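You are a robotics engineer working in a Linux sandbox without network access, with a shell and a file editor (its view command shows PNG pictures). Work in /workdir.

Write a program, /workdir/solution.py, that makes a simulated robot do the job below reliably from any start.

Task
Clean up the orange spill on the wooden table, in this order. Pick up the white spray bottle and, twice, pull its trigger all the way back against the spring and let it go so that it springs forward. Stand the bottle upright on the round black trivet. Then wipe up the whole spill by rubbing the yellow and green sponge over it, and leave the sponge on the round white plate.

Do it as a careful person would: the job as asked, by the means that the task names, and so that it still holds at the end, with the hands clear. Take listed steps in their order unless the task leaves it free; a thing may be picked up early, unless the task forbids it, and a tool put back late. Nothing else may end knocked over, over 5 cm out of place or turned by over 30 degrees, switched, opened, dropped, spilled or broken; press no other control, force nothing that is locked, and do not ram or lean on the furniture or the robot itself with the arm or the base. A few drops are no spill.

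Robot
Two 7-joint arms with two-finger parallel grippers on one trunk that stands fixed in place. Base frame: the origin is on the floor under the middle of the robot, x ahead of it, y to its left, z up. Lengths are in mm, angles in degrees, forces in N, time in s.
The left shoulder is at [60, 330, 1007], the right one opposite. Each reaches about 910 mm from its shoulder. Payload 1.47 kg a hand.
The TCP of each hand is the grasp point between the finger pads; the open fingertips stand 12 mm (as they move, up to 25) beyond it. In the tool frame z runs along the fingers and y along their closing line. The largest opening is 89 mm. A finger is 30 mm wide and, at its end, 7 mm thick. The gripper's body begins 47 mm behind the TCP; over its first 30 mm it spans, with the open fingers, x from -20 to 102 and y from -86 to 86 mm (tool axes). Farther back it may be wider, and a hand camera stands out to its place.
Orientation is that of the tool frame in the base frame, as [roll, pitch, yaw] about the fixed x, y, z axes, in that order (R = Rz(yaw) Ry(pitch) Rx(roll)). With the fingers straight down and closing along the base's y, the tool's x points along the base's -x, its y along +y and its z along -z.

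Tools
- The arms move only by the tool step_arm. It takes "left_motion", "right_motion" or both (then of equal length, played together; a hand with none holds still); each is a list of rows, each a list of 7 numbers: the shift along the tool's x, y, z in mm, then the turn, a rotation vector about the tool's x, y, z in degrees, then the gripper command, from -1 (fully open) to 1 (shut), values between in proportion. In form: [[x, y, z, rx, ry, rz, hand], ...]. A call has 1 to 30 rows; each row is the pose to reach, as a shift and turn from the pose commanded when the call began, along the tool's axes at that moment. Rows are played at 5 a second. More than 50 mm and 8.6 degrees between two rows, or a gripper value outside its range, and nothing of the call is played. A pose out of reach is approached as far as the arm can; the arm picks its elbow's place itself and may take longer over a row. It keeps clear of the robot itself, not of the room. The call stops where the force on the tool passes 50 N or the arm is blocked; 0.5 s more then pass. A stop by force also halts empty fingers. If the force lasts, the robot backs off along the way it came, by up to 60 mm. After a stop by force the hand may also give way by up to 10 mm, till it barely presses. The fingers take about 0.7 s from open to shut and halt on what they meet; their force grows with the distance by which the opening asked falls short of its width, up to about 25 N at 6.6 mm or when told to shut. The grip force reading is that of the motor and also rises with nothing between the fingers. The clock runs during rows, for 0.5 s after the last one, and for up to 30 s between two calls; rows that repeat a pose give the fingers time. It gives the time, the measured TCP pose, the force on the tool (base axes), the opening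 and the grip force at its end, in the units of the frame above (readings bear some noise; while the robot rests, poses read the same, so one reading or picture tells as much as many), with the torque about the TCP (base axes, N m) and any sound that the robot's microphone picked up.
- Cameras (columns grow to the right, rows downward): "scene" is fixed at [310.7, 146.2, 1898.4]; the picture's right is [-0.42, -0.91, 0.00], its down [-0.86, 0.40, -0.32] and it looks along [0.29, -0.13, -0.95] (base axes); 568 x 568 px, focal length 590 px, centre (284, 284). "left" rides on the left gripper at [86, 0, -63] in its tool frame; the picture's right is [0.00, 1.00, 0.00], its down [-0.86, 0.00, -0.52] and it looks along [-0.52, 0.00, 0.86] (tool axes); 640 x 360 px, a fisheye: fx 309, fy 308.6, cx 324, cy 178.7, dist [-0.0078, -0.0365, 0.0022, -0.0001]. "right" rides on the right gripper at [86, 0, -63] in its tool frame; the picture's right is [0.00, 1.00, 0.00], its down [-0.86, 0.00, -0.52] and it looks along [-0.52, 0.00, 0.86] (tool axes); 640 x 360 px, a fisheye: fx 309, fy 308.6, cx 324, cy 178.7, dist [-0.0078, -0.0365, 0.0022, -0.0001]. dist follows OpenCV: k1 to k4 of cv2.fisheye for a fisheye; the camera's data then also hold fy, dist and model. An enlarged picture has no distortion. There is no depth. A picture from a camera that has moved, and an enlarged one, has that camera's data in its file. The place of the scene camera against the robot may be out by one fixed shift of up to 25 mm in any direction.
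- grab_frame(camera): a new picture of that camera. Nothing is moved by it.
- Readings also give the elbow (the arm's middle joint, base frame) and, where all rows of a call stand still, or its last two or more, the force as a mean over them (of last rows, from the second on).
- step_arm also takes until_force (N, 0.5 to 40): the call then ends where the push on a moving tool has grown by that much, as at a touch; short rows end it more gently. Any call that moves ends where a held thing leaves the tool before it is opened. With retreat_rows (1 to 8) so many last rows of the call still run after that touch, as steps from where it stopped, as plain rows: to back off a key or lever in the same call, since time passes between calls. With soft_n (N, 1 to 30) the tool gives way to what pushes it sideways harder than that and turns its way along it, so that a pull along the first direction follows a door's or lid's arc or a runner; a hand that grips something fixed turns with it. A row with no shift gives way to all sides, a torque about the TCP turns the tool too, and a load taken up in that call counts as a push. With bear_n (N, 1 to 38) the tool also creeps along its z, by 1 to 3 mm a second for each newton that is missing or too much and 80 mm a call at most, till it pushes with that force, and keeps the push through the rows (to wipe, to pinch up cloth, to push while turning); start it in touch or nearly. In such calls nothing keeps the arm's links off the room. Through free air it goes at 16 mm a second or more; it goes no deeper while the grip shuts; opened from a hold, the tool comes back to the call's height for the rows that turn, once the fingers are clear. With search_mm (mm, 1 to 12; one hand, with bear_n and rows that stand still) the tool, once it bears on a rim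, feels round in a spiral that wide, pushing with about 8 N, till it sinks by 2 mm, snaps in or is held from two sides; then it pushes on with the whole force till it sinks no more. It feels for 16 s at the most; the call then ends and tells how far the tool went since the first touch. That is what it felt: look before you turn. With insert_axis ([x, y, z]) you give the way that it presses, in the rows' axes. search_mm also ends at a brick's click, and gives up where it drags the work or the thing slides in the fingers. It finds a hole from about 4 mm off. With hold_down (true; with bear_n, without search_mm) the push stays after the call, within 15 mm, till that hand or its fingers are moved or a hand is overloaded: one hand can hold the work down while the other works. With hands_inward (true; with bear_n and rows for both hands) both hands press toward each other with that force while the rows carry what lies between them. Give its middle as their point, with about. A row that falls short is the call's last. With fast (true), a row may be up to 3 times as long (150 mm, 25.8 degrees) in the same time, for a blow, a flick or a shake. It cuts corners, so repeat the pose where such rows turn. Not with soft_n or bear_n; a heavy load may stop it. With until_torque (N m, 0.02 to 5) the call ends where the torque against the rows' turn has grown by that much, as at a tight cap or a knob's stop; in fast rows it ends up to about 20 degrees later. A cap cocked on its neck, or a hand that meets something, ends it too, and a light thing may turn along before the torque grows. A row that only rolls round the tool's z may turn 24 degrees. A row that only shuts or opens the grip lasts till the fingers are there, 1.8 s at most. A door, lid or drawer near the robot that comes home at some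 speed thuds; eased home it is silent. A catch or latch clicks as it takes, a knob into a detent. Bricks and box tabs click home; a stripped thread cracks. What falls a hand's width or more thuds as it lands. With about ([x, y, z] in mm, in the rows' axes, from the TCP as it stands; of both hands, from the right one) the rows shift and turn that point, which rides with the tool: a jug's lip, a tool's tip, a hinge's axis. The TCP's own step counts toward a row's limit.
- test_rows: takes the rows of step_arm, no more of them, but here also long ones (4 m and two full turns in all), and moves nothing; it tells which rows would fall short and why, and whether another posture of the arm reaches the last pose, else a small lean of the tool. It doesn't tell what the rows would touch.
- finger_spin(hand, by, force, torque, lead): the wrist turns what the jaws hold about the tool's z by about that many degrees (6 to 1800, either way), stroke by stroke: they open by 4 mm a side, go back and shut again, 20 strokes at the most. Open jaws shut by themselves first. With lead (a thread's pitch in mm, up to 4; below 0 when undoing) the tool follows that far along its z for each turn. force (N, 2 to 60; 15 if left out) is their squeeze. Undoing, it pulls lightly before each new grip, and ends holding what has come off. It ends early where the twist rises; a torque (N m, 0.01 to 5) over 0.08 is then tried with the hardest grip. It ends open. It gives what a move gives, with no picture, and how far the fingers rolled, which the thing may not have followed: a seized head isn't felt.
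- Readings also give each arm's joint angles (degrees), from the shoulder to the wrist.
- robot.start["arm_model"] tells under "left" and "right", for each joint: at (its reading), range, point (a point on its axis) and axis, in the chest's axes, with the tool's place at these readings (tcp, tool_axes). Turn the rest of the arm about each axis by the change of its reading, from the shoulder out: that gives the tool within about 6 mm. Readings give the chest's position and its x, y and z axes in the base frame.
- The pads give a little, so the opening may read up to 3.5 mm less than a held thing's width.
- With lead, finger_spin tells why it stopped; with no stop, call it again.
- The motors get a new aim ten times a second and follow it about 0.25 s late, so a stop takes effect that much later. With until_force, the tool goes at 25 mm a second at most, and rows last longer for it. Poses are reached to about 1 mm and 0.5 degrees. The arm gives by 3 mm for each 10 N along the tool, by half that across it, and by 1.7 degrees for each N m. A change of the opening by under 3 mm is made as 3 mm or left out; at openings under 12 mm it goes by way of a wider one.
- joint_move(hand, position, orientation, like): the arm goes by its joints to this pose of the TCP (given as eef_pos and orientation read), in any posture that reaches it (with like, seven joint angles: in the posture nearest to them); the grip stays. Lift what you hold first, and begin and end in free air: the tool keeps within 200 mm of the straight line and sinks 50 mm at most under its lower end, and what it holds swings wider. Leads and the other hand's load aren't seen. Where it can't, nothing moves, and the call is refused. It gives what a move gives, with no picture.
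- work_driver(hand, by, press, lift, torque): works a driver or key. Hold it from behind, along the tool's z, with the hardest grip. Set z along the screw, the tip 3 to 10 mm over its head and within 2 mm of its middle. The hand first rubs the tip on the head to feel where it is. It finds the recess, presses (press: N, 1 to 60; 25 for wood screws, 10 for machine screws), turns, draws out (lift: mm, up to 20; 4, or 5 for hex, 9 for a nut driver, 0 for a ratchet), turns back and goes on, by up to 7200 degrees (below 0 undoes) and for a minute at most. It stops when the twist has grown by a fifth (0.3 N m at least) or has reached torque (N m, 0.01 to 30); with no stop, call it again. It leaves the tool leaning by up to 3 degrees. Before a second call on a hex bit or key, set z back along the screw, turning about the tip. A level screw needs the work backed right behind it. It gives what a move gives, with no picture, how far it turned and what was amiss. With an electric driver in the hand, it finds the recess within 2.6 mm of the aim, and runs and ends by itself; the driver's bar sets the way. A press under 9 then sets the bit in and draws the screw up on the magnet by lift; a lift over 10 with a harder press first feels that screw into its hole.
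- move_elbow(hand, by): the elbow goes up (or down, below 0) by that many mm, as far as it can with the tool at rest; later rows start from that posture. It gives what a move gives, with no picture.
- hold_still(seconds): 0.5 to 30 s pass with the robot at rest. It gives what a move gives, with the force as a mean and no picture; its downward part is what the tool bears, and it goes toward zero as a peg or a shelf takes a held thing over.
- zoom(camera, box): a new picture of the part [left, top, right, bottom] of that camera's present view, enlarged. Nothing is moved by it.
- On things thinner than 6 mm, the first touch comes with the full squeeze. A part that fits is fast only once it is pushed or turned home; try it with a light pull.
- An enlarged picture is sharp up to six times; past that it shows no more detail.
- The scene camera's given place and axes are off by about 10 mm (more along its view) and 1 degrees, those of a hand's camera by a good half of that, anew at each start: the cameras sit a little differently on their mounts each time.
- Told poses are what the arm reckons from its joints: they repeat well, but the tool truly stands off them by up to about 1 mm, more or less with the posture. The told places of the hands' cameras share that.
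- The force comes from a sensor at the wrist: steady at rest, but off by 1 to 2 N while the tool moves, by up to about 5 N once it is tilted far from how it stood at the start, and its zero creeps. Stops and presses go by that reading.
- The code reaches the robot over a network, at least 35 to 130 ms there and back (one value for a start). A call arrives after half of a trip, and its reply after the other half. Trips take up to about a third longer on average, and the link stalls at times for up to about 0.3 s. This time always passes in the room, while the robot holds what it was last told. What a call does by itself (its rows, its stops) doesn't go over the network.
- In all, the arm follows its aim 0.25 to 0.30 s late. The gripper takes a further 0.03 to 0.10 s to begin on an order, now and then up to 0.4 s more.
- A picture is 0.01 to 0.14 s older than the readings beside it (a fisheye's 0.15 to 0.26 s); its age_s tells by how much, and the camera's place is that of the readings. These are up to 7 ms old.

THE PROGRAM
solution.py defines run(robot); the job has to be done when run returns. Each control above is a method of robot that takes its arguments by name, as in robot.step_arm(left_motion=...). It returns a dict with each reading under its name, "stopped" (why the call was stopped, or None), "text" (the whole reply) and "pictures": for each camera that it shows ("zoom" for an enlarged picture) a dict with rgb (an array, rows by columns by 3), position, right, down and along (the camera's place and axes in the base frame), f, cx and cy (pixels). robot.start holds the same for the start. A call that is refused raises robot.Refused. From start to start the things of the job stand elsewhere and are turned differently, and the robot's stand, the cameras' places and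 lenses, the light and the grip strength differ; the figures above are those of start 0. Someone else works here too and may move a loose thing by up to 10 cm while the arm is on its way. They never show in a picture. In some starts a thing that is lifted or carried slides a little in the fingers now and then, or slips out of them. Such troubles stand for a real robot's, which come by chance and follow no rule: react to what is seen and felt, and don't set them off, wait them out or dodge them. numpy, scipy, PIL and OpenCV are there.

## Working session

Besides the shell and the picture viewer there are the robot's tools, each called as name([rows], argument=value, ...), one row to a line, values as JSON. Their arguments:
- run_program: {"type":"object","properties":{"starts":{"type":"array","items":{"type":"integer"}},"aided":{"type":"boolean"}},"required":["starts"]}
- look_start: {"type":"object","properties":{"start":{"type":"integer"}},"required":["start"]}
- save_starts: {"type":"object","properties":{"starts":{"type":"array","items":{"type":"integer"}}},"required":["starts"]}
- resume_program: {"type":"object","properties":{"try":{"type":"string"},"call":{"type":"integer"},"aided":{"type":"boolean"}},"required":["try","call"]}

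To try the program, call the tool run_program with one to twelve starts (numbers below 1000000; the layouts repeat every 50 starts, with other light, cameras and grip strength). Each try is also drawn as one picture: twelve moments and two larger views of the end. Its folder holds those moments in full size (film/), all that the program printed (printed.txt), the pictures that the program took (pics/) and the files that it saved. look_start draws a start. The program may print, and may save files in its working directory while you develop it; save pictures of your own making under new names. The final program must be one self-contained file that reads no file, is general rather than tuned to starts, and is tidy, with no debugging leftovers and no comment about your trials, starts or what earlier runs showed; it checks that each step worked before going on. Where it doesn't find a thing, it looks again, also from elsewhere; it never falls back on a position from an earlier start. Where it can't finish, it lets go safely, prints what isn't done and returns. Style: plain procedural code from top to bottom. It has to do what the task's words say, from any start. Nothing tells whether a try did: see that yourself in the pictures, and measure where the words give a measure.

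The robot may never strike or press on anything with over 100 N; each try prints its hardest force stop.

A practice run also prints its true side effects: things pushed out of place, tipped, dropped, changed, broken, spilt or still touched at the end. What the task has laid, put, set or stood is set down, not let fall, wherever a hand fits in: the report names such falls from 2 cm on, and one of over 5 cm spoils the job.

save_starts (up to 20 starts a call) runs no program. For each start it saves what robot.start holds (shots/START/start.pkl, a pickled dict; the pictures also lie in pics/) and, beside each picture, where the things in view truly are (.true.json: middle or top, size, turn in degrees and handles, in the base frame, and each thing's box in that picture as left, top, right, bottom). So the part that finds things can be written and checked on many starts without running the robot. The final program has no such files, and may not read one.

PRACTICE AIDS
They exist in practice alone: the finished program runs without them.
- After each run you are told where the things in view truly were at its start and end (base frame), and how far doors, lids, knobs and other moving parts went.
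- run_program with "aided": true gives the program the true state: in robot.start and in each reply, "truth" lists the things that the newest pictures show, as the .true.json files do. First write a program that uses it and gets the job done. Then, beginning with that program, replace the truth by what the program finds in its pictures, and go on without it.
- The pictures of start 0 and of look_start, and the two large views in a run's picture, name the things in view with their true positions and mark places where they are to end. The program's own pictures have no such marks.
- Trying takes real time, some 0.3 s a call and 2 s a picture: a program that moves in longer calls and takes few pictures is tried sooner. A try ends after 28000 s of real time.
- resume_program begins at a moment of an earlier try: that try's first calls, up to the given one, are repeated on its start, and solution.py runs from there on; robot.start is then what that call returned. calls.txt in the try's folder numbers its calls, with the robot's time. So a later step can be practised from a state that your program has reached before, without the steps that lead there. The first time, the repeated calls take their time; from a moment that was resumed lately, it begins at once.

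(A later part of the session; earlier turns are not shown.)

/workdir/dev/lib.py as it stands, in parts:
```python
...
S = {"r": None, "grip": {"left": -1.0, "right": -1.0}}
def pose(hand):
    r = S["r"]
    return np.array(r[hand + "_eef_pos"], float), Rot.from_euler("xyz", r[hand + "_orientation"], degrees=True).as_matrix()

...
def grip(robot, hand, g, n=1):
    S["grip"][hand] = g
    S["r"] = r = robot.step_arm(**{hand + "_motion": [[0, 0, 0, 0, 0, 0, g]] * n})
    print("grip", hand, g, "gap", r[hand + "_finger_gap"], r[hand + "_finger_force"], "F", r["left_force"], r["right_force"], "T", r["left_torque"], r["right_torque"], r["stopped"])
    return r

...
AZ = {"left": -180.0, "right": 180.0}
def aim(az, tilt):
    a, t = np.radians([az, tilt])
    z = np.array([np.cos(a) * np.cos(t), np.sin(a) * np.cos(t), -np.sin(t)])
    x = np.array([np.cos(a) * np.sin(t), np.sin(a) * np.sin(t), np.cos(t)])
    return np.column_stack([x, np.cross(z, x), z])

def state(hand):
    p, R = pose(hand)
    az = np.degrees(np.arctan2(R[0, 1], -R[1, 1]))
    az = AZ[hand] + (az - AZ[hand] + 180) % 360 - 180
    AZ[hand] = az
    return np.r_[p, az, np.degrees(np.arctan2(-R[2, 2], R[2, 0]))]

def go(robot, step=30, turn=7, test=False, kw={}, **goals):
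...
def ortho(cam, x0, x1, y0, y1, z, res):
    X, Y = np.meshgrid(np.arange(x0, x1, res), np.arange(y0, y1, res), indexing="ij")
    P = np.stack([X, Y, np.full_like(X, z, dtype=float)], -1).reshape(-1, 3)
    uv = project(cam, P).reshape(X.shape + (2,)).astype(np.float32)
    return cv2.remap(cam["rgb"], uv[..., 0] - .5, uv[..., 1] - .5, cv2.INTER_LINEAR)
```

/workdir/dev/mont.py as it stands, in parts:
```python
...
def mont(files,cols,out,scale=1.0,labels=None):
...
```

View /workdir/dev/m1.png

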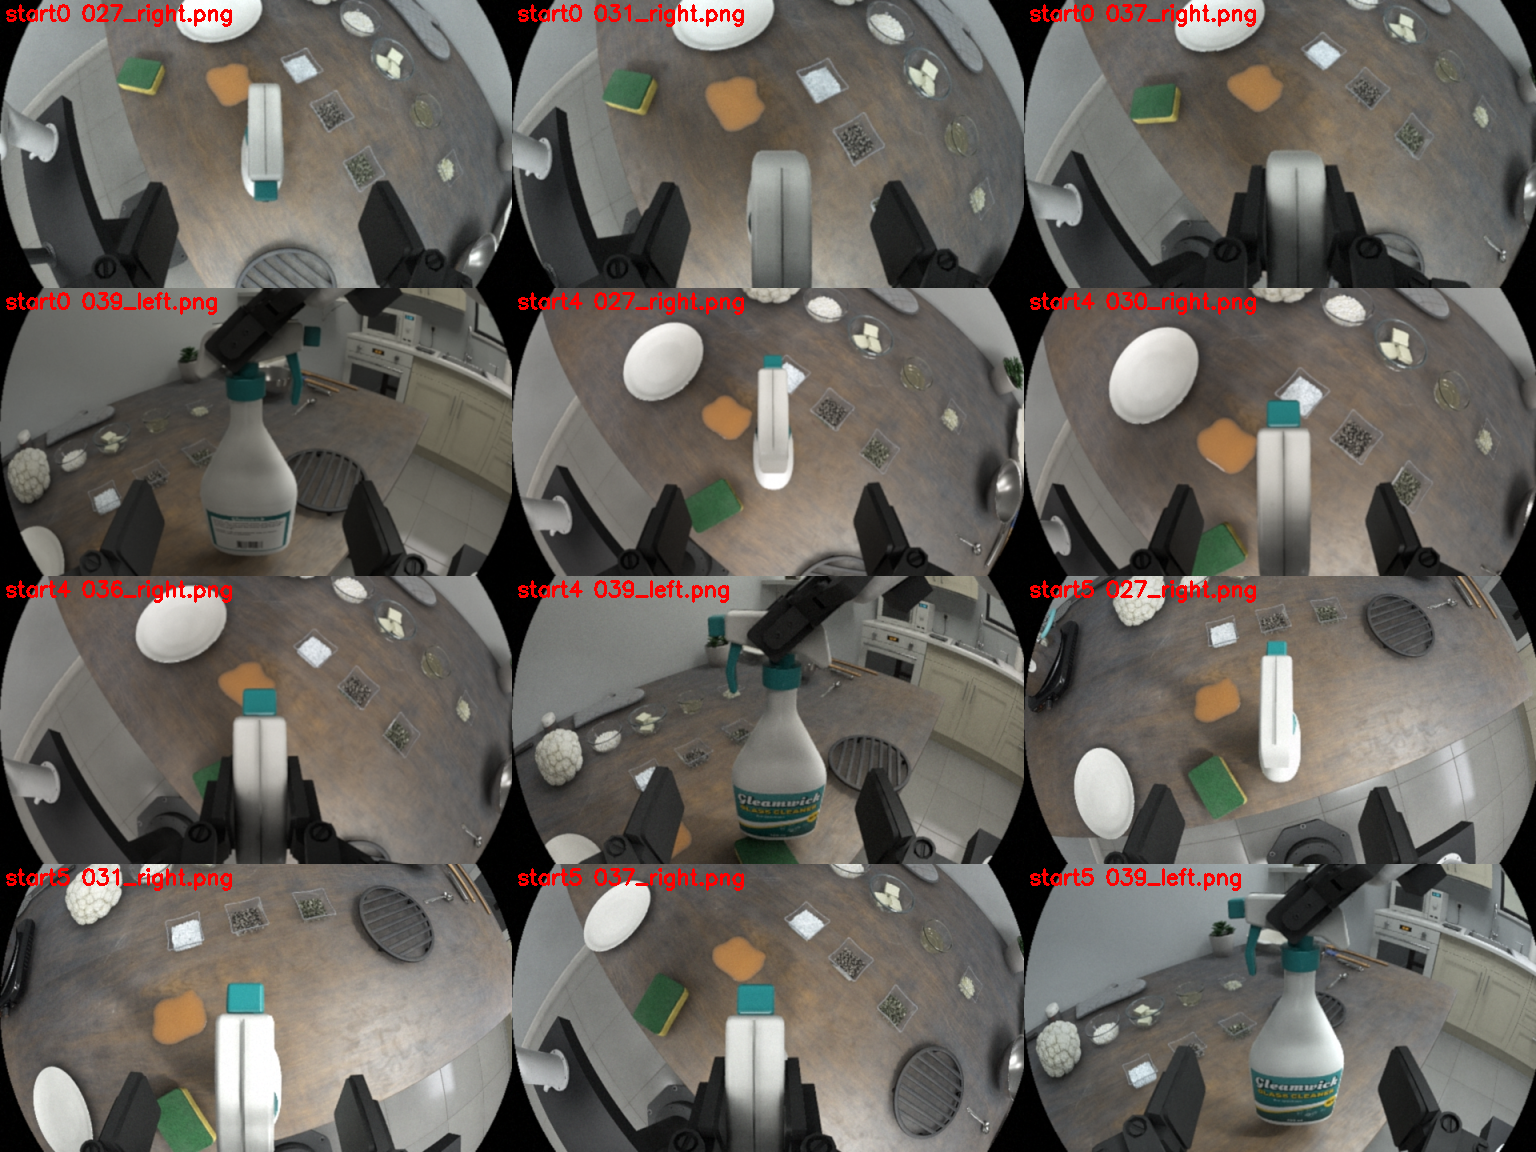

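```bash
cd /workdir; cat > dev/aided2_body.py <<'E'

T = {}; REC = []
def wrap(a): return (a + 180) % 360 - 180
def see(robot, cams="scene", tag="", settle=True):
    if settle: S["r"] = robot.hold_still(seconds=0.5)
    for cam in cams.split():
        r = robot.grab_frame(camera=cam)
        for t in r["truth"]: T[t["name"]] = t
        c = dict(r["pictures"][cam]); c["rgb"] = cv2.imencode(".png", c["rgb"])[1]
        REC.append(dict(tag=tag, name=cam, cam=c, truth=r["truth"], r={k: v for k, v in S["r"].items() if k not in ("pictures", "truth")}))
    b = T["spray bottle"]
    print("  SEE", tag, S["r"]["t"], "bottle", b["centre"], b["yaw"], b["tilt"], "trig", T.get("spray bottle trigger", {}).get("now"), "sponge", T["sponge"]["centre"], T["sponge"]["top_z"], "trivet", T["trivet"]["centre"], "plate", T["side plate"]["centre"], "F", S["r"].get("right_mean force"), S["r"].get("left_mean force"), "T", S["r"]["right_torque"], "gaps", S["r"]["right_finger_gap"], S["r"]["left_finger_gap"], S["r"]["left_finger_force"])
    return r

def back(robot, hand, d):
    s = state(hand); return go(robot, **{hand: [*(s[:3] - d * aim(*s[3:])[:, 2]), *s[3:]]})

LH, RH = [400, 250, 1250, -25, 25], [400, -250, 1250, 25, 25]
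def run(robot):
    S["r"] = robot.start
    for t in robot.start["truth"]: T[t["name"]] = t
    for h, s in (("left", -1), ("right", 1)):
        print(h, robot.start[h + "_joint angles"], robot.start[h + "_orientation"])
        AZ[h] = s * 180 if robot.start[h + "_joint angles"][6] < 0 else -s * 180
    l, r = state("left"), state("right")
    l[2] = r[2] = 1250
    go(robot, left=l, right=r)
    for k, (x, y, z, az, tilt) in enumerate([(380, 220, 1250, 170, 90), (450, 250, 1220, 110, 55), (560, 300, 1250, 65, 25), (400, 250, 1250, 25, 25)]):
        go(robot, left=[x, y, z, -az, tilt], right=[x, -y, z, az, tilt])
        see(robot, "left right", "survey")
    see(robot, "scene", "survey", False)
    cam = dict(REC[-3]["cam"]); cam["rgb"] = cv2.imdecode(cam["rgb"], 1)
    o = cv2.cvtColor(ortho(cam, 450, 800, -150, 300, 860, 1), cv2.COLOR_RGB2HSV)
    n, lab, st, cen = cv2.connectedComponentsWithStats(((o[..., 0] < 20) & (o[..., 0] > 5) & (o[..., 1] > 120) & (o[..., 2] > 110)).astype(np.uint8))
    k = 1 + np.argmax(st[1:, 4]); sp = cen[k][::-1] + [450, -150]; print("spill", sp, st[k])
    pulls = 0
    for attempt in range(4):
        def plan():
            b = T["spray bottle"]; c = np.array(b["centre"]); nu = wrap(b["yaw"] + 180)
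            rad = np.degrees(np.arctan2(c[1] + 330, c[0] - 60))
            az = rad + (nu - rad + 90) % 180 - 90
            n = np.array([np.cos(np.radians(nu)), np.sin(np.radians(nu)), 0])
            return np.array([c[0], c[1], c[2] - 135 + 260]) - 2.5 * n, az, (1 if abs(wrap(az - nu)) < 90 else -1)
        def slip(r):
            print("SLIP", r["text"]); see(robot, "left right scene", "slip"); grip(robot, "right", -1)
            back(robot, "right", 100); see(robot, "left right", "after slip")
        g, az, sgn = plan()
        if T["spray bottle"]["tilt"] > 10: print("FALLEN"); break
        go(robot, right=[*(g - 100 * aim(az, 45)[:, 2]), az, 45])
        see(robot, "left right", "pre")
        g, az, sgn = plan()
        go(robot, right=[*(g - 50 * aim(az, 45)[:, 2]), az, 45])
        see(robot, "right", "near")
        g, az, sgn = plan()
        go(robot, right=[*g, az, 45], step=20)
        see(robot, "left right", "at")
        grip(robot, "right", 1)
        see(robot, "left right", "gripped")
        h = g + [0, 0, 40]
        r = go(robot, right=[*h, az, 45], step=10)
        see(robot, "left right", "lifted")
        laz = np.degrees(np.arctan2(h[1] - 330, h[0] - 60)) - 5
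        if pulls < 2:
            if not r["stopped"]: r = go(robot, right=[*h, laz + 90, 45], step=15, turn=5)
            see(robot, "left right", "presented")
            if r["stopped"] or S["r"]["right_force"][2] > -4: slip(r); continue
            z = aim(laz, 0)[:, 2]
            def pinch():
                t = T["spray bottle trigger"]; a = np.radians(T["spray bottle"]["yaw"])
                return np.array(t["pivot"]) + 26 * np.array([np.cos(a), np.sin(a), 0]) + [0, 0, -43]
            go(robot, left=[*(pinch() - 130 * z + [0, 0, 20]), laz, 0])
            see(robot, "left right", "pinpre")
            go(robot, left=[*(pinch() - 60 * z), laz, 0], step=15)
            see(robot, "left", "pinnear")
            go(robot, left=[*pinch(), laz, 0], step=15)
            see(robot, "left", "pinat")
            for i in range(2):
                grip(robot, "left", 1, 3); see(robot, "left", "pulled", False)
                grip(robot, "left", -1, 3); see(robot, "left", "freed", False)
            pulls = 2
            back(robot, "left", 130); see(robot, "left right", "pinpost")
            go(robot, left=LH)
        t = T["trivet"]["centre"]
        r = go(robot, right=[t[0], t[1], h[2], 10, 45], step=15, turn=5)
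        see(robot, "left right scene", "over trivet"); t = T["trivet"]["centre"]
        if not r["stopped"]: r = go(robot, right=[t[0], t[1], h[2], 10, 45], step=15, turn=5)
        if r["stopped"] or r["right_force"][2] > -4: slip(r); continue
        go(robot, right=[t[0], t[1], 1125, 10, 45], step=3, kw=dict(until_force=4))
        grip(robot, "right", -1)
        back(robot, "right", 100); see(robot, "left right", "placed")
        break
    go(robot, right=[400, -300, 1270, 20, 30])
    see(robot, "left right scene", "bottle done")
    for attempt in range(3):
        def plan():
            c = np.array(T["sponge"]["corners"])[:, :2]
            e = max(c[1] - c[0], c[2] - c[1], key=np.linalg.norm)
            return [*c.mean(0)], (np.degrees(np.arctan2(e[1], e[0])) + 30 + 90) % 180 - 90 - 30
        c, az = plan(); TL = 70
        go(robot, left=[*(np.r_[c, 892] - 120 * aim(az, TL)[:, 2]), az, TL]); see(robot, "left", "sponge pre")
        c, az = plan()
        go(robot, left=[*(np.r_[c, 892] - 45 * aim(az, TL)[:, 2]), az, TL]); see(robot, "left", "sponge near")
        c, az = plan()
        go(robot, left=[*c, T["sponge"]["top_z"] + 1, az, TL], step=15)
        see(robot, "left", "sponge at")
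        grip(robot, "left", 1 - 2 * 45 / 89)
        see(robot, "left", "sponge gripped")
        r = go(robot, left=[*c, 935, az, TL], step=15)
        see(robot, "left right", "sponge lifted")
        waz = -25
        if not r["stopped"]: r = go(robot, left=[sp[0] - 50, sp[1] - 20, 935, waz, TL], step=15)
        see(robot, "left right", "sponge held")
        if not r["stopped"]:
            go(robot, left=[sp[0] - 50, sp[1] - 20, 880, waz, TL], step=5, kw=dict(until_force=3))
            for path in ([(50, 0), (50, 40), (0, 40), (0, 20), (50, 20), (0, 20)],):
                p, R = pose("left"); pts = []; a = np.zeros(2)
                for b in np.array(path, float):
                    n = int(np.ceil(np.linalg.norm(b - a) / 12)); pts += [a + (b - a) * k / n for k in range(1, n + 1)]; a = b
                S["r"] = r = robot.step_arm(left_motion=[[*map(float, R.T @ [*d, 0]), 0, 0, 0, S["grip"]["left"]] for d in pts], bear_n=5)
                print("wipe", r["stopped"], r["left_eef_pos"], r["left_force"], r["left_finger_gap"], r["left_finger_force"])
            see(robot, "left right", "wiped")
        if not r["stopped"]: r = go(robot, left=[sp[0] - 50, sp[1], 940, waz, TL], step=15)
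        if not r["stopped"]: r = go(robot, left=[sp[0] - 110, sp[1] + 40, 940, waz, TL], step=15); see(robot, "left right scene", "wipe check")
        t = T["side plate"]["centre"]
        if not r["stopped"]: r = go(robot, left=[t[0], t[1], 940, -10, TL], step=15)
        see(robot, "left right", "over plate"); t = T["side plate"]["centre"]
        if not r["stopped"]: r = go(robot, left=[t[0], t[1], 940, -10, TL], step=15)
        if r["stopped"]:
            print("SLIP", r["text"]); see(robot, "left right", "sponge slip"); grip(robot, "left", -1)
            s = state("left"); s[2] = 1000; go(robot, left=s); see(robot, "left", "after sponge slip"); continue
        go(robot, left=[t[0], t[1], 885, -10, TL], step=5, kw=dict(until_force=2))
        grip(robot, "left", -1)
        back(robot, "left", 120); see(robot, "left", "sponge placed")
        break
    go(robot, left=LH)
    see(robot, "left right scene", "end")

import sys
_run = run
def run(robot):
    old = sys.stdout
    sys.stdout = open("log.txt", "w", buffering=1)
    try: _run(robot)
    finally:
        sys.stdout = old
        pickle.dump(REC, open("rec.pkl", "wb"))
E
cat dev/lib.py dev/aided2_body.py > solution.py; python -c "import solution"
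```

```text
(no output)
```

run_program(starts=[9,10], aided=true)

```text
start 9: the program ran to its end; ended at 131 s after 127 calls; force stops 0; side effects: none; picture: runs/007_start9/film.png
truly, at the start (base frame, mm): spray bottle middle [500.0, -132.0, 995.0], turned -99.0 degrees; spray bottle trigger middle [506.0, -95.0, 1085.0], turned to -0.0 degrees (shut 0.0, open 20.0); trivet middle [504.0, -412.0, 869.0], turned 110.0 degrees; sponge middle [482.0, 60.0, 876.0]; side plate middle [599.0, 282.0, 870.0], turned -131.0 degrees
truly, at the end (base frame, mm): spray bottle middle [513.0, -411.0, 1013.0], turned -170.0 degrees; spray bottle trigger middle [550.0, -405.0, 1103.0], turned to -0.0 degrees (shut 0.0, open 20.0); trivet middle [504.0, -412.0, 869.0], turned 110.0 degrees; sponge middle [598.0, 282.0, 882.0]; side plate middle [599.0, 282.0, 870.0], turned -131.0 degrees
truly, parts that move: spray bottle trigger turns from 0 (shut) to 20 (open) degrees: -0 at the start, -0 to 20 on the way, -0 at the end; hot plate dial turns from 0 (shut) to -240 (open) degrees: -0 at the start, -0 to -0 on the way, -0 at the end

start 10: the program ran to its end; ended at 121 s after 127 calls; force stops 0; side effects: none; picture: runs/007_start10/film.png
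truly, at the start (base frame, mm): spray bottle middle [494.0, -163.0, 995.0], turned 142.0 degrees; spray bottle trigger middle [523.0, -185.0, 1085.0], turned to -0.0 degrees (shut 0.0, open 20.0); trivet middle [473.0, -431.0, 869.0], turned -80.0 degrees; sponge middle [465.0, -53.0, 876.0]; side plate middle [573.0, 223.0, 870.0], turned 66.0 degrees
truly, at the end (base frame, mm): spray bottle middle [481.0, -429.0, 1013.0], turned -170.0 degrees; spray bottle trigger middle [517.0, -423.0, 1103.0], turned to -0.0 degrees (shut 0.0, open 20.0); trivet middle [473.0, -431.0, 869.0], turned -80.0 degrees; sponge middle [574.0, 223.0, 882.0]; side plate middle [573.0, 223.0, 870.0], turned 66.0 degrees
truly, parts that move: spray bottle trigger turns from 0 (shut) to 20 (open) degrees: -0 at the start, -0 to 20 on the way, -0 at the end; hot plate dial turns from 0 (shut) to -240 (open) degrees: -0 at the start, -0 to -0 on the way, -0 at the end
```

```bash
cd /workdir; cut -c1-230 runs/007_start9/log.txt | sed -E 's/\[[^]]*\] elbow \[[^]]*\]//' | grep -v survey | head -70 | cut -c1-200; cat > dev/rec.py <<'E'
import pickle,cv2,numpy as np,glob
def load(run):
    R=pickle.load(open(f'/workdir/runs/{run}/rec.pkl','rb'))
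    for v in R: v['cam']['rgb']=cv2.imdecode(v['cam']['rgb'],1)
    return R
def tr(v,name):
    for t in v['truth']:
        if t['name']==name: return t
E
python - <<'E'
import sys; sys.path.insert(0,'dev')
from rec import *; from mont import mont
R=load('007_start9')
v=[x for x in R if x['tag']=='survey' and x['name']!='scene']
mont([x['cam']['rgb'][...,::-1] for x in v],2,'dev/m1.png',scale=.8)
E
```

```text
left [42.4, -11.0, 3.1, 81.1, 0.6, 109.9, -134.4] [-180.0, 0.0, 180.0]
right [69.5, -30.2, -27.5, 110.7, -13.4, 96.4, -136.3] [-180.0, 0.0, -180.0]
go left [314.0, 65.0, 1250.0, -180.0, 90.0] err [-0.1, 0.0, -0.2, 0.0, 0.0] None  F [-0.1, -0.1, 0.1] T [0.02, -0.01, 0.0] gap 88.9 t 1.4
go right [352.0, -170.0, 1250.0, 180.0, 90.0] err [0.3, 0.0, -0.1, 0.1, 0.0] None  F [0.0, -0.6, -0.2] T [0.09, 0.01, 0.0] gap 88.9 t 1.4
go left [380.0, 220.0, 1250.0, -170.0, 90.0] err [0.1, 0.0, 0.0, 0.0, -0.3] None  F [0.1, -0.2, 0.1] T [0.01, 0.02, 0.0] gap 88.9 t 3.3
go right [380.0, -220.0, 1250.0, 170.0, 90.0] err [-0.2, -0.5, -0.1, -0.2, -0.1] None  F [0.4, -0.4, -0.3] T [0.04, 0.06, 0.0] gap 88.9 t 3.3
go left [450.0, 250.0, 1220.0, -110.0, 55.0] err [0.7, 0.4, 1.0, 0.2, 0.1] None  F [1.1, 1.5, 1.2] T [-0.12, 0.12, -0.03] gap 88.9 t 7.4
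go right [450.0, -250.0, 1220.0, 110.0, 55.0] err [0.8, 0.2, 0.1, -0.0, -0.0] None  F [-0.5, -0.3, -0.1] T [0.03, -0.06, -0.05] gap 88.9 t 7.4
go left [560.0, 300.0, 1250.0, -65.0, 25.0] err [0.2, 0.3, 0.0, -0.2, -0.0] None  F [-0.8, 3.6, 1.6] T [-0.08, 0.08, -0.09] gap 88.9 t 11.1
go right [560.0, -300.0, 1250.0, 65.0, 25.0] err [0.0, 0.5, -0.5, 0.2, 0.3] None  F [-0.6, 0.1, -0.7] T [0.08, -0.08, -0.09] gap 88.9 t 11.1
go left [400.0, 250.0, 1250.0, -25.0, 25.0] err [0.5, 0.0, 0.4, 0.1, -0.0] None  F [-2.7, 3.0, 0.3] T [-0.2, -0.1, -0.21] gap 88.9 t 15.2
go right [400.0, -250.0, 1250.0, 25.0, 25.0] err [0.6, 1.5, -0.2, -0.2, -0.3] None  F [-0.4, -0.9, -0.2] T [0.07, -0.06, 0.09] gap 88.9 t 15.2
spill [597.31134503  11.92912281] [ 123  115   81   67 4275]
go right [489.0, -204.0, 1191.0, 81.0, 45.0] err [-0.6, -0.2, 0.4, 0.1, 0.1] None  F [-0.6, -0.5, 0.1] T [0.04, -0.07, -0.04] gap 88.9 t 19.3
  SEE pre 20.5 bottle [500.0, -132.0, 995.0] -99.0 0 trig -0.0 sponge [482.0, 60.0, 876.0] 892.0 trivet [504.0, -412.0, 869.0] plate [599.0, 282.0, 870.0] F [-0.91, -0.09, -0.38] [-2.84, 3.09, 0.27] T
go right [494.0, -169.0, 1155.0, 81.0, 45.0] err [-0.1, -0.3, 0.0, 0.0, 0.0] None  F [-0.7, -0.5, -0.3] T [0.09, -0.07, -0.06] gap 88.9 t 21.8
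  SEE near 23.0 bottle [500.0, -132.0, 995.0] -99.0 0 trig -0.0 sponge [482.0, 60.0, 876.0] 892.0 trivet [504.0, -412.0, 869.0] plate [599.0, 282.0, 870.0] F [-0.68, -0.42, -0.59] [-2.78, 3.09, 0.38] 
go right [500.0, -134.0, 1120.0, 81.0, 45.0] err [0.1, -1.1, 0.8, -0.1, -0.0] None  F [-0.8, 0.0, -0.4] T [0.04, -0.1, -0.09] gap 88.9 t 25.2
  SEE at 26.3 bottle [500.0, -132.0, 995.0] -99.0 0 trig -0.0 sponge [482.0, 60.0, 876.0] 892.0 trivet [504.0, -412.0, 869.0] plate [599.0, 282.0, 870.0] F [-0.72, 0.07, -0.64] [-2.82, 3.0, 0.41] T [0
grip right 1 gap 24.2 28.5 F [-2.9, 3.1, 0.4] [-1.7, -0.4, -0.7] T [-0.2, -0.09, -0.22] [0.15, -0.1, -0.11] None
  SEE gripped 29.5 bottle [500.0, -132.0, 995.0] -99.0 0 trig -0.0 sponge [482.0, 60.0, 876.0] 892.0 trivet [504.0, -412.0, 869.0] plate [599.0, 282.0, 870.0] F [-1.83, -0.26, -0.68] [-2.8, 2.99, 0.39
go right [500.0, -134.0, 1160.0, 81.0, 45.0] err [-0.2, 0.1, -1.0, 0.1, 0.1] None  F [-0.8, -0.1, -8.6] T [0.05, -0.07, -0.08] gap 24.2 t 31.2
  SEE lifted 32.4 bottle [501.0, -131.0, 1034.0] -99.0 0 trig -0.0 sponge [482.0, 60.0, 876.0] 892.0 trivet [504.0, -412.0, 869.0] plate [599.0, 282.0, 870.0] F [-1.09, -0.12, -8.11] [-2.8, 2.97, 0.4]
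go right [500.0, -134.0, 1160.0, 38.0, 45.0] err [0.3, -0.6, -0.1, 0.1, -0.1] None  F [0.0, -0.1, -8.5] T [0.04, -0.04, 0.01] gap 24.2 t 35.3
  SEE presented 36.4 bottle [504.0, -133.0, 1034.0] -142.0 0 trig -0.0 sponge [482.0, 60.0, 876.0] 892.0 trivet [504.0, -412.0, 869.0] plate [599.0, 282.0, 870.0] F [-0.21, -0.29, -8.5] [-2.71, 3.06, 
go left [428.0, -27.0, 1124.0, -52.0, 0.0] err [-0.1, 0.4, -1.3, -0.8, -0.0] None  F [-2.0, 5.1, 0.3] T [0.0, 0.11, -0.22] gap 88.9 t 39.6
  SEE pinpre 40.8 bottle [504.0, -133.0, 1034.0] -142.0 0 trig -0.0 sponge [482.0, 60.0, 876.0] 892.0 trivet [504.0, -412.0, 869.0] plate [599.0, 282.0, 870.0] F [-0.63, -0.59, -8.15] [-2.09, 4.97, 0.
go left [471.0, -82.0, 1104.0, -52.0, 0.0] err [-0.7, -1.5, 0.8, -0.4, 0.0] None  F [-1.9, 5.1, 0.7] T [0.04, 0.14, -0.23] gap 88.9 t 42.8
  SEE pinnear 43.9 bottle [504.0, -133.0, 1034.0] -142.0 0 trig -0.0 sponge [482.0, 60.0, 876.0] 892.0 trivet [504.0, -412.0, 869.0] plate [599.0, 282.0, 870.0] F [-0.53, -0.48, -8.23] [-2.01, 5.01, 0
go left [509.0, -129.0, 1104.0, -52.0, 0.0] err [-0.0, 0.5, -0.8, -0.6, 0.0] None  F [-2.0, 4.9, 0.9] T [0.05, 0.15, -0.21] gap 88.9 t 45.5
  SEE pinat 46.6 bottle [504.0, -133.0, 1034.0] -142.0 0 trig -0.0 sponge [482.0, 60.0, 876.0] 892.0 trivet [504.0, -412.0, 869.0] plate [599.0, 282.0, 870.0] F [-0.53, -0.53, -8.56] [-2.15, 4.96, 0.8
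grip left 1 gap 52.3 27.7 F [-4.1, 8.7, 0.6] [1.5, -3.8, -8.1] T [-0.09, 0.09, -0.31] [-0.02, -0.14, 0.04] None
  SEE pulled 48.5 bottle [507.0, -136.0, 1034.0] -142.0 1 trig 20.0 sponge [482.0, 60.0, 876.0] 892.0 trivet [504.0, -412.0, 869.0] plate [599.0, 282.0, 870.0] F [0.96, -3.29, -8.21] [-3.5, 7.82, 0.72
grip left -1 gap 88.5 0.0 F [-2.0, 4.9, 0.7] [0.1, -0.2, -8.3] T [0.02, 0.13, -0.21] [0.04, 0.01, 0.02] None
  SEE freed 51.3 bottle [505.0, -133.0, 1034.0] -142.0 1 trig -0.0 sponge [482.0, 60.0, 876.0] 892.0 trivet [504.0, -412.0, 869.0] plate [599.0, 282.0, 870.0] F [-0.12, -0.69, -8.39] [-2.2, 5.4, 0.73]
grip left 1 gap 51.1 27.6 F [-4.5, 8.3, 0.8] [2.3, -3.7, -8.0] T [-0.14, 0.29, -0.33] [0.03, -0.28, 0.09] None
  SEE pulled 53.3 bottle [508.0, -135.0, 1035.0] -142.0 2 trig 20.0 sponge [482.0, 60.0, 876.0] 892.0 trivet [504.0, -412.0, 869.0] plate [599.0, 282.0, 870.0] F [1.83, -2.93, -8.28] [-4.06, 7.58, 0.8
grip left -1 gap 88.5 0.0 F [-2.1, 4.9, 0.8] [-0.4, -0.5, -8.0] T [0.04, 0.14, -0.21] [0.04, -0.02, 0.01] None
  SEE freed 56.0 bottle [505.0, -132.0, 1034.0] -142.0 1 trig -0.0 sponge [482.0, 60.0, 876.0] 892.0 trivet [504.0, -412.0, 869.0] plate [599.0, 282.0, 870.0] F [-0.37, -0.82, -8.13] [-2.11, 5.3, 0.72
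go left [426.0, -23.0, 1100.0, -51.0, -0.0] err [1.3, -3.0, 3.6, -0.0, 0.1] None  F [-2.4, 5.2, 0.3] T [0.0, 0.1, -0.2] gap 88.5 t 57.9
  SEE pinpost 59.0 bottle [505.0, -132.0, 1034.0] -142.0 1 trig -0.0 sponge [482.0, 60.0, 876.0] 892.0 trivet [504.0, -412.0, 869.0] plate [599.0, 282.0, 870.0] F [-0.14, -0.62, -8.19] [-2.26, 4.93, 0
go left [400.0, 250.0, 1250.0, -25.0, 25.0] err [0.4, 0.3, -0.2, -0.0, 0.1] None  F [-2.9, 2.8, 0.2] T [-0.18, -0.12, -0.17] gap 88.5 t 62.2
go right [504.0, -412.0, 1160.0, 10.0, 45.0] err [-0.3, -0.2, 0.4, -0.1, 0.2] None  F [0.7, 0.2, -8.3] T [0.05, -0.04, 0.01] gap 24.2 t 66.7
  SEE over trivet 67.8 bottle [509.0, -413.0, 1034.0] -171.0 1 trig -0.0 sponge [482.0, 60.0, 876.0] 892.0 trivet [504.0, -412.0, 869.0] plate [599.0, 282.0, 870.0] F [0.17, -0.58, -8.16] [-2.9, 3.08,
go right [504.0, -412.0, 1160.0, 10.0, 45.0] err [0.3, 0.3, -0.2, -0.2, 0.2] None  F [0.3, -0.2, -8.2] T [0.03, 0.03, 0.02] gap 24.2 t 69.1
go right [504.0, -412.0, 1125.0, 10.0, 45.0] err [0.2, -0.1, 14.8, 0.4, -0.4] stopped in row 10 (right hand): the force on the tool changed by as much as was asked; the commanded pose now lies on the 
grip right -1 gap 88.9 0.1 F [-3.0, 3.0, 0.3] [0.3, -0.9, -0.7] T [-0.2, -0.11, -0.21] [0.1, -0.05, 0.08] None
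go right [433.0, -425.0, 1210.0, 10.0, 45.0] err [0.7, 0.5, -0.2, -0.0, -0.1] None  F [0.1, -0.4, -1.1] T [0.05, -0.1, 0.04] gap 88.9 t 74.6
  SEE placed 75.8 bottle [513.0, -411.0, 1013.0] -170.0 0 trig -0.0 sponge [482.0, 60.0, 876.0] 892.0 trivet [504.0, -412.0, 869.0] plate [599.0, 282.0, 870.0] F [0.21, -0.55, -0.45] [-2.89, 3.1, 0.31
go right [400.0, -300.0, 1270.0, 20.0, 30.0] err [0.2, 0.0, -0.1, -0.3, 0.4] None  F [0.2, -0.7, -0.6] T [0.08, -0.07, 0.1] gap 88.9 t 77.8
  SEE bottle done 78.9 bottle [513.0, -411.0, 1013.0] -170.0 0 trig -0.0 sponge [482.0, 60.0, 876.0] 892.0 trivet [504.0, -412.0, 869.0] plate [599.0, 282.0, 870.0] F [0.25, -0.62, -0.53] [-2.88, 3.1,
go left [442.0, 50.0, 1005.0, 14.0, 70.0] err [-0.8, -0.7, -0.5, 0.3, -0.0] None  F [-1.5, 0.1, -0.1] T [-0.02, -0.19, -0.04] gap 88.5 t 82.3
  SEE sponge pre 83.4 bottle [513.0, -411.0, 1013.0] -170.0 0 trig -0.0 sponge [482.0, 60.0, 876.0] 892.0 trivet [504.0, -412.0, 869.0] plate [599.0, 282.0, 870.0] F [-0.28, -0.59, -0.41] [-1.4, 0.23,
go left [467.0, 56.0, 934.0, 14.0, 70.0] err [0.9, 0.2, -0.3, 0.0, 0.2] None  F [-1.5, -0.1, -0.4] T [0.01, -0.22, -0.02] gap 88.5 t 84.8
  SEE sponge near 85.9 bottle [513.0, -411.0, 1013.0] -170.0 0 trig -0.0 sponge [482.0, 60.0, 876.0] 892.0 trivet [504.0, -412.0, 869.0] plate [599.0, 282.0, 870.0] F [-0.38, -0.58, -0.37] [-1.29, 0.0
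go left [482.0, 60.0, 893.0, 14.0, 70.0] err [0.1, 0.6, 0.0, 0.1, 0.1] None  F [-1.2, 0.3, -0.2] T [-0.03, -0.18, -0.03] gap 88.5 t 87.4
  SEE sponge at 88.5 bottle [513.0, -411.0, 1013.0] -170.0 0 trig -0.0 sponge [482.0, 60.0, 876.0] 892.0 trivet [504.0, -412.0, 869.0] plate [599.0, 282.0, 870.0] F [-0.25, -0.5, -0.35] [-1.3, 0.23, -
grip left -0.011235955056179803 gap 46.4 7.6 F [-2.4, -0.1, 3.4] [-0.3, -0.5, -0.3] T [-0.01, -0.22, -0.02] [0.04, -0.07, 0.04] None
  SEE sponge gripped 91.1 bottle [513.0, -411.0, 1013.0] -170.0 0 trig -0.0 sponge [483.0, 60.0, 876.0] 892.0 trivet [504.0, -412.0, 869.0] plate [599.0, 282.0, 870.0] F [-0.22, -0.56, -0.2] [-2.55, 0
go left [482.0, 60.0, 935.0, 14.0, 70.0] err [0.2, 0.4, -1.6, -0.0, 0.1] None  F [-1.5, 0.1, -0.3] T [-0.01, -0.23, -0.03] gap 46.0 t 92.6
  SEE sponge lifted 93.7 bottle [513.0, -411.0, 1013.0] -170.0 0 trig -0.0 sponge [483.0, 61.0, 910.0] 928.0 trivet [504.0, -412.0, 869.0] plate [599.0, 282.0, 870.0] F [-0.26, -0.8, -0.43] [-1.54, 0.
go left [547.0, -8.0, 935.0, -25.0, 70.0] err [0.3, -0.2, 0.4, 0.2, -0.0] None  F [-0.9, 0.5, 0.3] T [-0.06, -0.1, 0.0] gap 46.0 t 96.0
  SEE sponge held 97.2 bottle [513.0, -411.0, 1013.0] -170.0 0 trig -0.0 sponge [548.0, -9.0, 912.0] 930.0 trivet [504.0, -412.0, 869.0] plate [599.0, 282.0, 870.0] F [-0.1, -0.79, -0.28] [-1.13, 0.61
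go left [547.0, -8.0, 880.0, -25.0, 70.0] err [-0.1, 0.1, 17.8, -0.1, -0.1] stopped in row 10 (left hand): the force on the tool changed by as much as was asked; the commanded pose now lies on the row
wipe None [553.1, 11.7, 893.2] [2.5, 0.4, 5.8] 46.4 6.8
  SEE wiped 107.3 bottle [513.0, -411.0, 1013.0] -170.0 0 trig -0.0 sponge [556.0, 11.0, 876.0] 893.0 trivet [504.0, -412.0, 869.0] plate [599.0, 282.0, 870.0] F [-0.11, -0.68, -0.19] [2.49, 0.74, 5.6
go left [547.0, 12.0, 940.0, -25.0, 70.0] err [-2.6, -0.9, -4.2, -0.4, 0.8] None  F [-0.9, 0.3, 0.1] T [-0.04, -0.1, -0.01] gap 46.0 t 109.0
go left [487.0, 52.0, 940.0, -25.0, 70.0] err [-0.2, 0.2, -0.1, -0.1, -0.1] None  F [-1.1, 0.7, 0.0] T [-0.1, -0.14, -0.01] gap 46.0 t 110.7
  SEE wipe check 111.9 bottle [513.0, -411.0, 1013.0] -170.0 0 trig -0.0 sponge [488.0, 51.0, 917.0] 935.0 trivet [504.0, -412.0, 869.0] plate [599.0, 282.0, 870.0] F [-0.29, -0.68, -0.06] [-1.17, 0.5
go left [599.0, 282.0, 940.0, -10.0, 70.0] err [-1.1, 0.5, 0.6, 0.2, 0.1] None  F [-1.2, 0.3, -0.2] T [-0.05, -0.17, -0.01] gap 46.0 t 116.7
```

View /workdir/dev/m1.png

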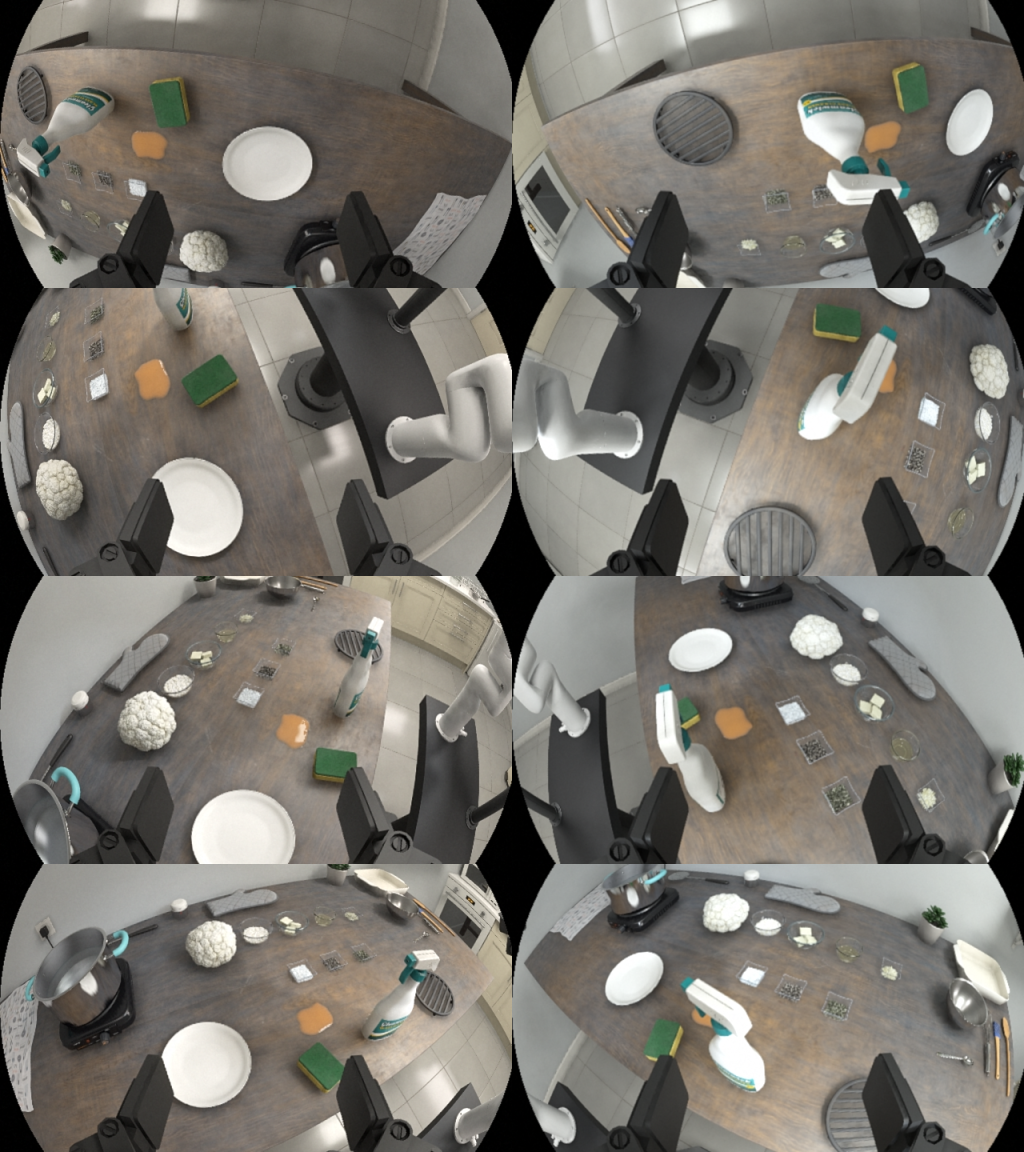

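run_program(starts=[11,12,13,14,15,16,17,18,19], aided=true)

```text
start 11: the program ran to its end; ended at 114 s after 127 calls; force stops 0; side effects: none; picture: runs/008_start11/film.png
truly, at the start (base frame, mm): spray bottle middle [641.0, -76.0, 995.0], turned 79.0 degrees; spray bottle trigger middle [634.0, -112.0, 1085.0], turned to -0.0 degrees (shut 0.0, open 20.0); trivet middle [484.0, -285.0, 869.0], turned -2.0 degrees; sponge middle [448.0, 110.0, 876.0]; side plate middle [595.0, 375.0, 870.0], turned 119.0 degrees
truly, at the end (base frame, mm): spray bottle middle [482.0, -285.0, 1013.0], turned 10.0 degrees; spray bottle trigger middle [446.0, -292.0, 1103.0], turned to -0.0 degrees (shut 0.0, open 20.0); trivet middle [484.0, -285.0, 869.0], turned -2.0 degrees; sponge middle [595.0, 376.0, 882.0]; side plate middle [595.0, 375.0, 870.0], turned 119.0 degrees
truly, parts that move: spray bottle trigger turns from 0 (shut) to 20 (open) degrees: -0 at the start, -0 to 20 on the way, -0 at the end; hot plate dial turns from 0 (shut) to -240 (open) degrees: -0 at the start, -0 to -0 on the way, -0 at the end

start 12: the program ran to its end; ended at 124 s after 129 calls; force stops 0; side effects: sponge was laid on the spill, not wiped over it; picture: runs/008_start12/film.png
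truly, at the start (base frame, mm): spray bottle middle [562.0, -162.0, 995.0], turned -94.0 degrees; spray bottle trigger middle [564.0, -125.0, 1085.0], turned to -0.0 degrees (shut 0.0, open 20.0); trivet middle [760.0, -384.0, 869.0], turned 172.0 degrees; sponge middle [523.0, 106.0, 876.0]; side plate middle [542.0, 303.0, 870.0], turned 22.0 degrees
truly, at the end (base frame, mm): spray bottle middle [767.0, -385.0, 1013.0], turned -170.0 degrees; spray bottle trigger middle [803.0, -378.0, 1103.0], turned to -0.0 degrees (shut 0.0, open 20.0); trivet middle [760.0, -384.0, 869.0], turned 172.0 degrees; sponge middle [543.0, 304.0, 882.0]; side plate middle [542.0, 303.0, 870.0], turned 22.0 degrees
truly, parts that move: spray bottle trigger turns from 0 (shut) to 20 (open) degrees: -0 at the start, -0 to 20 on the way, -0 at the end; hot plate dial turns from 0 (shut) to -240 (open) degrees: -0 at the start, -0 to -0 on the way, -0 at the end

start 13: the program ran to its end; ended at 117 s after 127 calls; force stops 0; side effects: sponge was laid on the spill, not wiped over it; picture: runs/008_start13/film.png
truly, at the start (base frame, mm): spray bottle middle [627.0, -192.0, 995.0], turned -145.0 degrees; spray bottle trigger middle [657.0, -171.0, 1085.0], turned to -0.0 degrees (shut 0.0, open 20.0); trivet middle [617.0, -470.0, 869.0], turned -165.0 degrees; sponge middle [507.0, 50.0, 876.0]; side plate middle [705.0, 249.0, 870.0], turned -98.0 degrees
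truly, at the end (base frame, mm): spray bottle middle [620.0, -469.0, 1013.0], turned -170.0 degrees; spray bottle trigger middle [656.0, -463.0, 1103.0], turned to -0.0 degrees (shut 0.0, open 20.0); trivet middle [617.0, -470.0, 869.0], turned -165.0 degrees; sponge middle [701.0, 244.0, 882.0]; side plate middle [705.0, 249.0, 870.0], turned -98.0 degrees
truly, parts that move: spray bottle trigger turns from 0 (shut) to 20 (open) degrees: -0 at the start, -0 to 20 on the way, -0 at the end; hot plate dial turns from 0 (shut) to -240 (open) degrees: -0 at the start, -0 to -0 on the way, -0 at the end

start 14: the program ran to its end; ended at 128 s after 127 calls; force stops 0; side effects: none; picture: runs/008_start14/film.png
truly, at the start (base frame, mm): spray bottle middle [620.0, -17.0, 995.0], turned 170.0 degrees; spray bottle trigger middle [657.0, -23.0, 1085.0], turned to -0.0 degrees (shut 0.0, open 20.0); trivet middle [758.0, -326.0, 869.0], turned -168.0 degrees; sponge middle [512.0, 60.0, 876.0]; side plate middle [648.0, 356.0, 870.0], turned 79.0 degrees
truly, at the end (base frame, mm): spray bottle middle [765.0, -327.0, 1013.0], turned -170.0 degrees; spray bottle trigger middle [801.0, -321.0, 1103.0], turned to -0.0 degrees (shut 0.0, open 20.0); trivet middle [758.0, -326.0, 869.0], turned -168.0 degrees; sponge middle [647.0, 356.0, 882.0]; side plate middle [648.0, 356.0, 870.0], turned 79.0 degrees
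truly, parts that move: spray bottle trigger turns from 0 (shut) to 20 (open) degrees: -0 at the start, -0 to 20 on the way, -0 at the end; hot plate dial turns from 0 (shut) to -240 (open) degrees: -0 at the start, -0 to -0 on the way, -0 at the end

start 15: the program ran to its end; ended at 116 s after 127 calls; force stops 0; side effects: none; picture: runs/008_start15/film.png
truly, at the start (base frame, mm): spray bottle middle [594.0, -68.0, 995.0], turned -138.0 degrees; spray bottle trigger middle [621.0, -44.0, 1085.0], turned to -0.0 degrees (shut 0.0, open 20.0); trivet middle [587.0, -353.0, 869.0], turned 36.0 degrees; sponge middle [560.0, 82.0, 876.0]; side plate middle [592.0, 291.0, 870.0], turned -96.0 degrees
truly, at the end (base frame, mm): spray bottle middle [591.0, -353.0, 1013.0], turned -170.0 degrees; spray bottle trigger middle [627.0, -346.0, 1103.0], turned to -0.0 degrees (shut 0.0, open 20.0); trivet middle [587.0, -353.0, 869.0], turned 36.0 degrees; sponge middle [591.0, 291.0, 882.0]; side plate middle [592.0, 291.0, 870.0], turned -96.0 degrees
truly, parts that move: spray bottle trigger turns from 0 (shut) to 20 (open) degrees: -0 at the start, -0 to 20 on the way, -0 at the end; hot plate dial turns from 0 (shut) to -240 (open) degrees: -0 at the start, -0 to -0 on the way, -0 at the end

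start 16: the program ran to its end; ended at 117 s after 127 calls; force stops 0; side effects: none; picture: runs/008_start16/film.png
truly, at the start (base frame, mm): spray bottle middle [650.0, -75.0, 995.0], turned 23.0 degrees; spray bottle trigger middle [616.0, -89.0, 1085.0], turned to -0.0 degrees (shut 0.0, open 20.0); trivet middle [591.0, -342.0, 869.0], turned -145.0 degrees; sponge middle [540.0, 91.0, 876.0]; side plate middle [635.0, 303.0, 870.0], turned -124.0 degrees
truly, at the end (base frame, mm): spray bottle middle [594.0, -342.0, 1013.0], turned 10.0 degrees; spray bottle trigger middle [558.0, -348.0, 1103.0], turned to -0.0 degrees (shut 0.0, open 20.0); trivet middle [591.0, -342.0, 869.0], turned -145.0 degrees; sponge middle [635.0, 303.0, 882.0]; side plate middle [635.0, 303.0, 870.0], turned -124.0 degrees
truly, parts that move: spray bottle trigger turns from 0 (shut) to 20 (open) degrees: -0 at the start, -0 to 20 on the way, -0 at the end; hot plate dial turns from 0 (shut) to -240 (open) degrees: -0 at the start, -0 to -0 on the way, -0 at the end

start 17: the program ran to its end; ended at 120 s after 127 calls; force stops 0; side effects: none; picture: runs/008_start17/film.png
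truly, at the start (base frame, mm): spray bottle middle [661.0, -171.0, 995.0], turned -105.0 degrees; spray bottle trigger middle [670.0, -135.0, 1085.0], turned to -0.0 degrees (shut 0.0, open 20.0); trivet middle [594.0, -435.0, 869.0], turned 107.0 degrees; sponge middle [517.0, -96.0, 876.0]; side plate middle [545.0, 240.0, 870.0], turned -87.0 degrees
truly, at the end (base frame, mm): spray bottle middle [600.0, -435.0, 1013.0], turned -170.0 degrees; spray bottle trigger middle [636.0, -429.0, 1103.0], turned to -0.0 degrees (shut 0.0, open 20.0); trivet middle [594.0, -435.0, 869.0], turned 107.0 degrees; sponge middle [545.0, 240.0, 882.0]; side plate middle [545.0, 240.0, 870.0], turned -87.0 degrees
truly, parts that move: spray bottle trigger turns from 0 (shut) to 20 (open) degrees: -0 at the start, -0 to 20 on the way, -0 at the end; hot plate dial turns from 0 (shut) to -240 (open) degrees: -0 at the start, -0 to -0 on the way, -0 at the end

start 18: the program ran to its end; ended at 121 s after 127 calls; force stops 0; side effects: none; picture: runs/008_start18/film.png
truly, at the start (base frame, mm): spray bottle middle [546.0, -28.0, 995.0], turned 62.0 degrees; spray bottle trigger middle [529.0, -61.0, 1085.0], turned to -0.0 degrees (shut 0.0, open 20.0); trivet middle [549.0, -385.0, 869.0], turned -91.0 degrees; sponge middle [496.0, 115.0, 876.0]; side plate middle [627.0, 389.0, 870.0], turned 71.0 degrees
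truly, at the end (base frame, mm): spray bottle middle [553.0, -384.0, 1013.0], turned 10.0 degrees; spray bottle trigger middle [517.0, -391.0, 1103.0], turned to -0.0 degrees (shut 0.0, open 20.0); trivet middle [549.0, -385.0, 869.0], turned -91.0 degrees; sponge middle [627.0, 389.0, 882.0]; side plate middle [627.0, 389.0, 870.0], turned 71.0 degrees
truly, parts that move: spray bottle trigger turns from 0 (shut) to 20 (open) degrees: -0 at the start, -0 to 20 on the way, -0 at the end; hot plate dial turns from 0 (shut) to -240 (open) degrees: -0 at the start, -0 to -0 on the way, -0 at the end

start 19: the program ran to its end; ended at 118 s after 127 calls; force stops 0; side effects: none; picture: runs/008_start19/film.png
truly, at the start (base frame, mm): spray bottle middle [536.0, -90.0, 995.0], turned -173.0 degrees; spray bottle trigger middle [573.0, -86.0, 1085.0], turned to -0.0 degrees (shut 0.0, open 20.0); trivet middle [604.0, -325.0, 869.0], turned 15.0 degrees; sponge middle [520.0, 20.0, 876.0]; side plate middle [660.0, 210.0, 870.0], turned -84.0 degrees
truly, at the end (base frame, mm): spray bottle middle [614.0, -326.0, 1013.0], turned -170.0 degrees; spray bottle trigger middle [650.0, -320.0, 1103.0], turned to -0.0 degrees (shut 0.0, open 20.0); trivet middle [604.0, -325.0, 869.0], turned 15.0 degrees; sponge middle [659.0, 210.0, 882.0]; side plate middle [660.0, 210.0, 870.0], turned -84.0 degrees
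truly, parts that move: spray bottle trigger turns from 0 (shut) to 20 (open) degrees: -0 at the start, -0 to 20 on the way, -0 at the end; hot plate dial turns from 0 (shut) to -240 (open) degrees: -0 at the start, -0 to -0 on the way, -0 at the end
```

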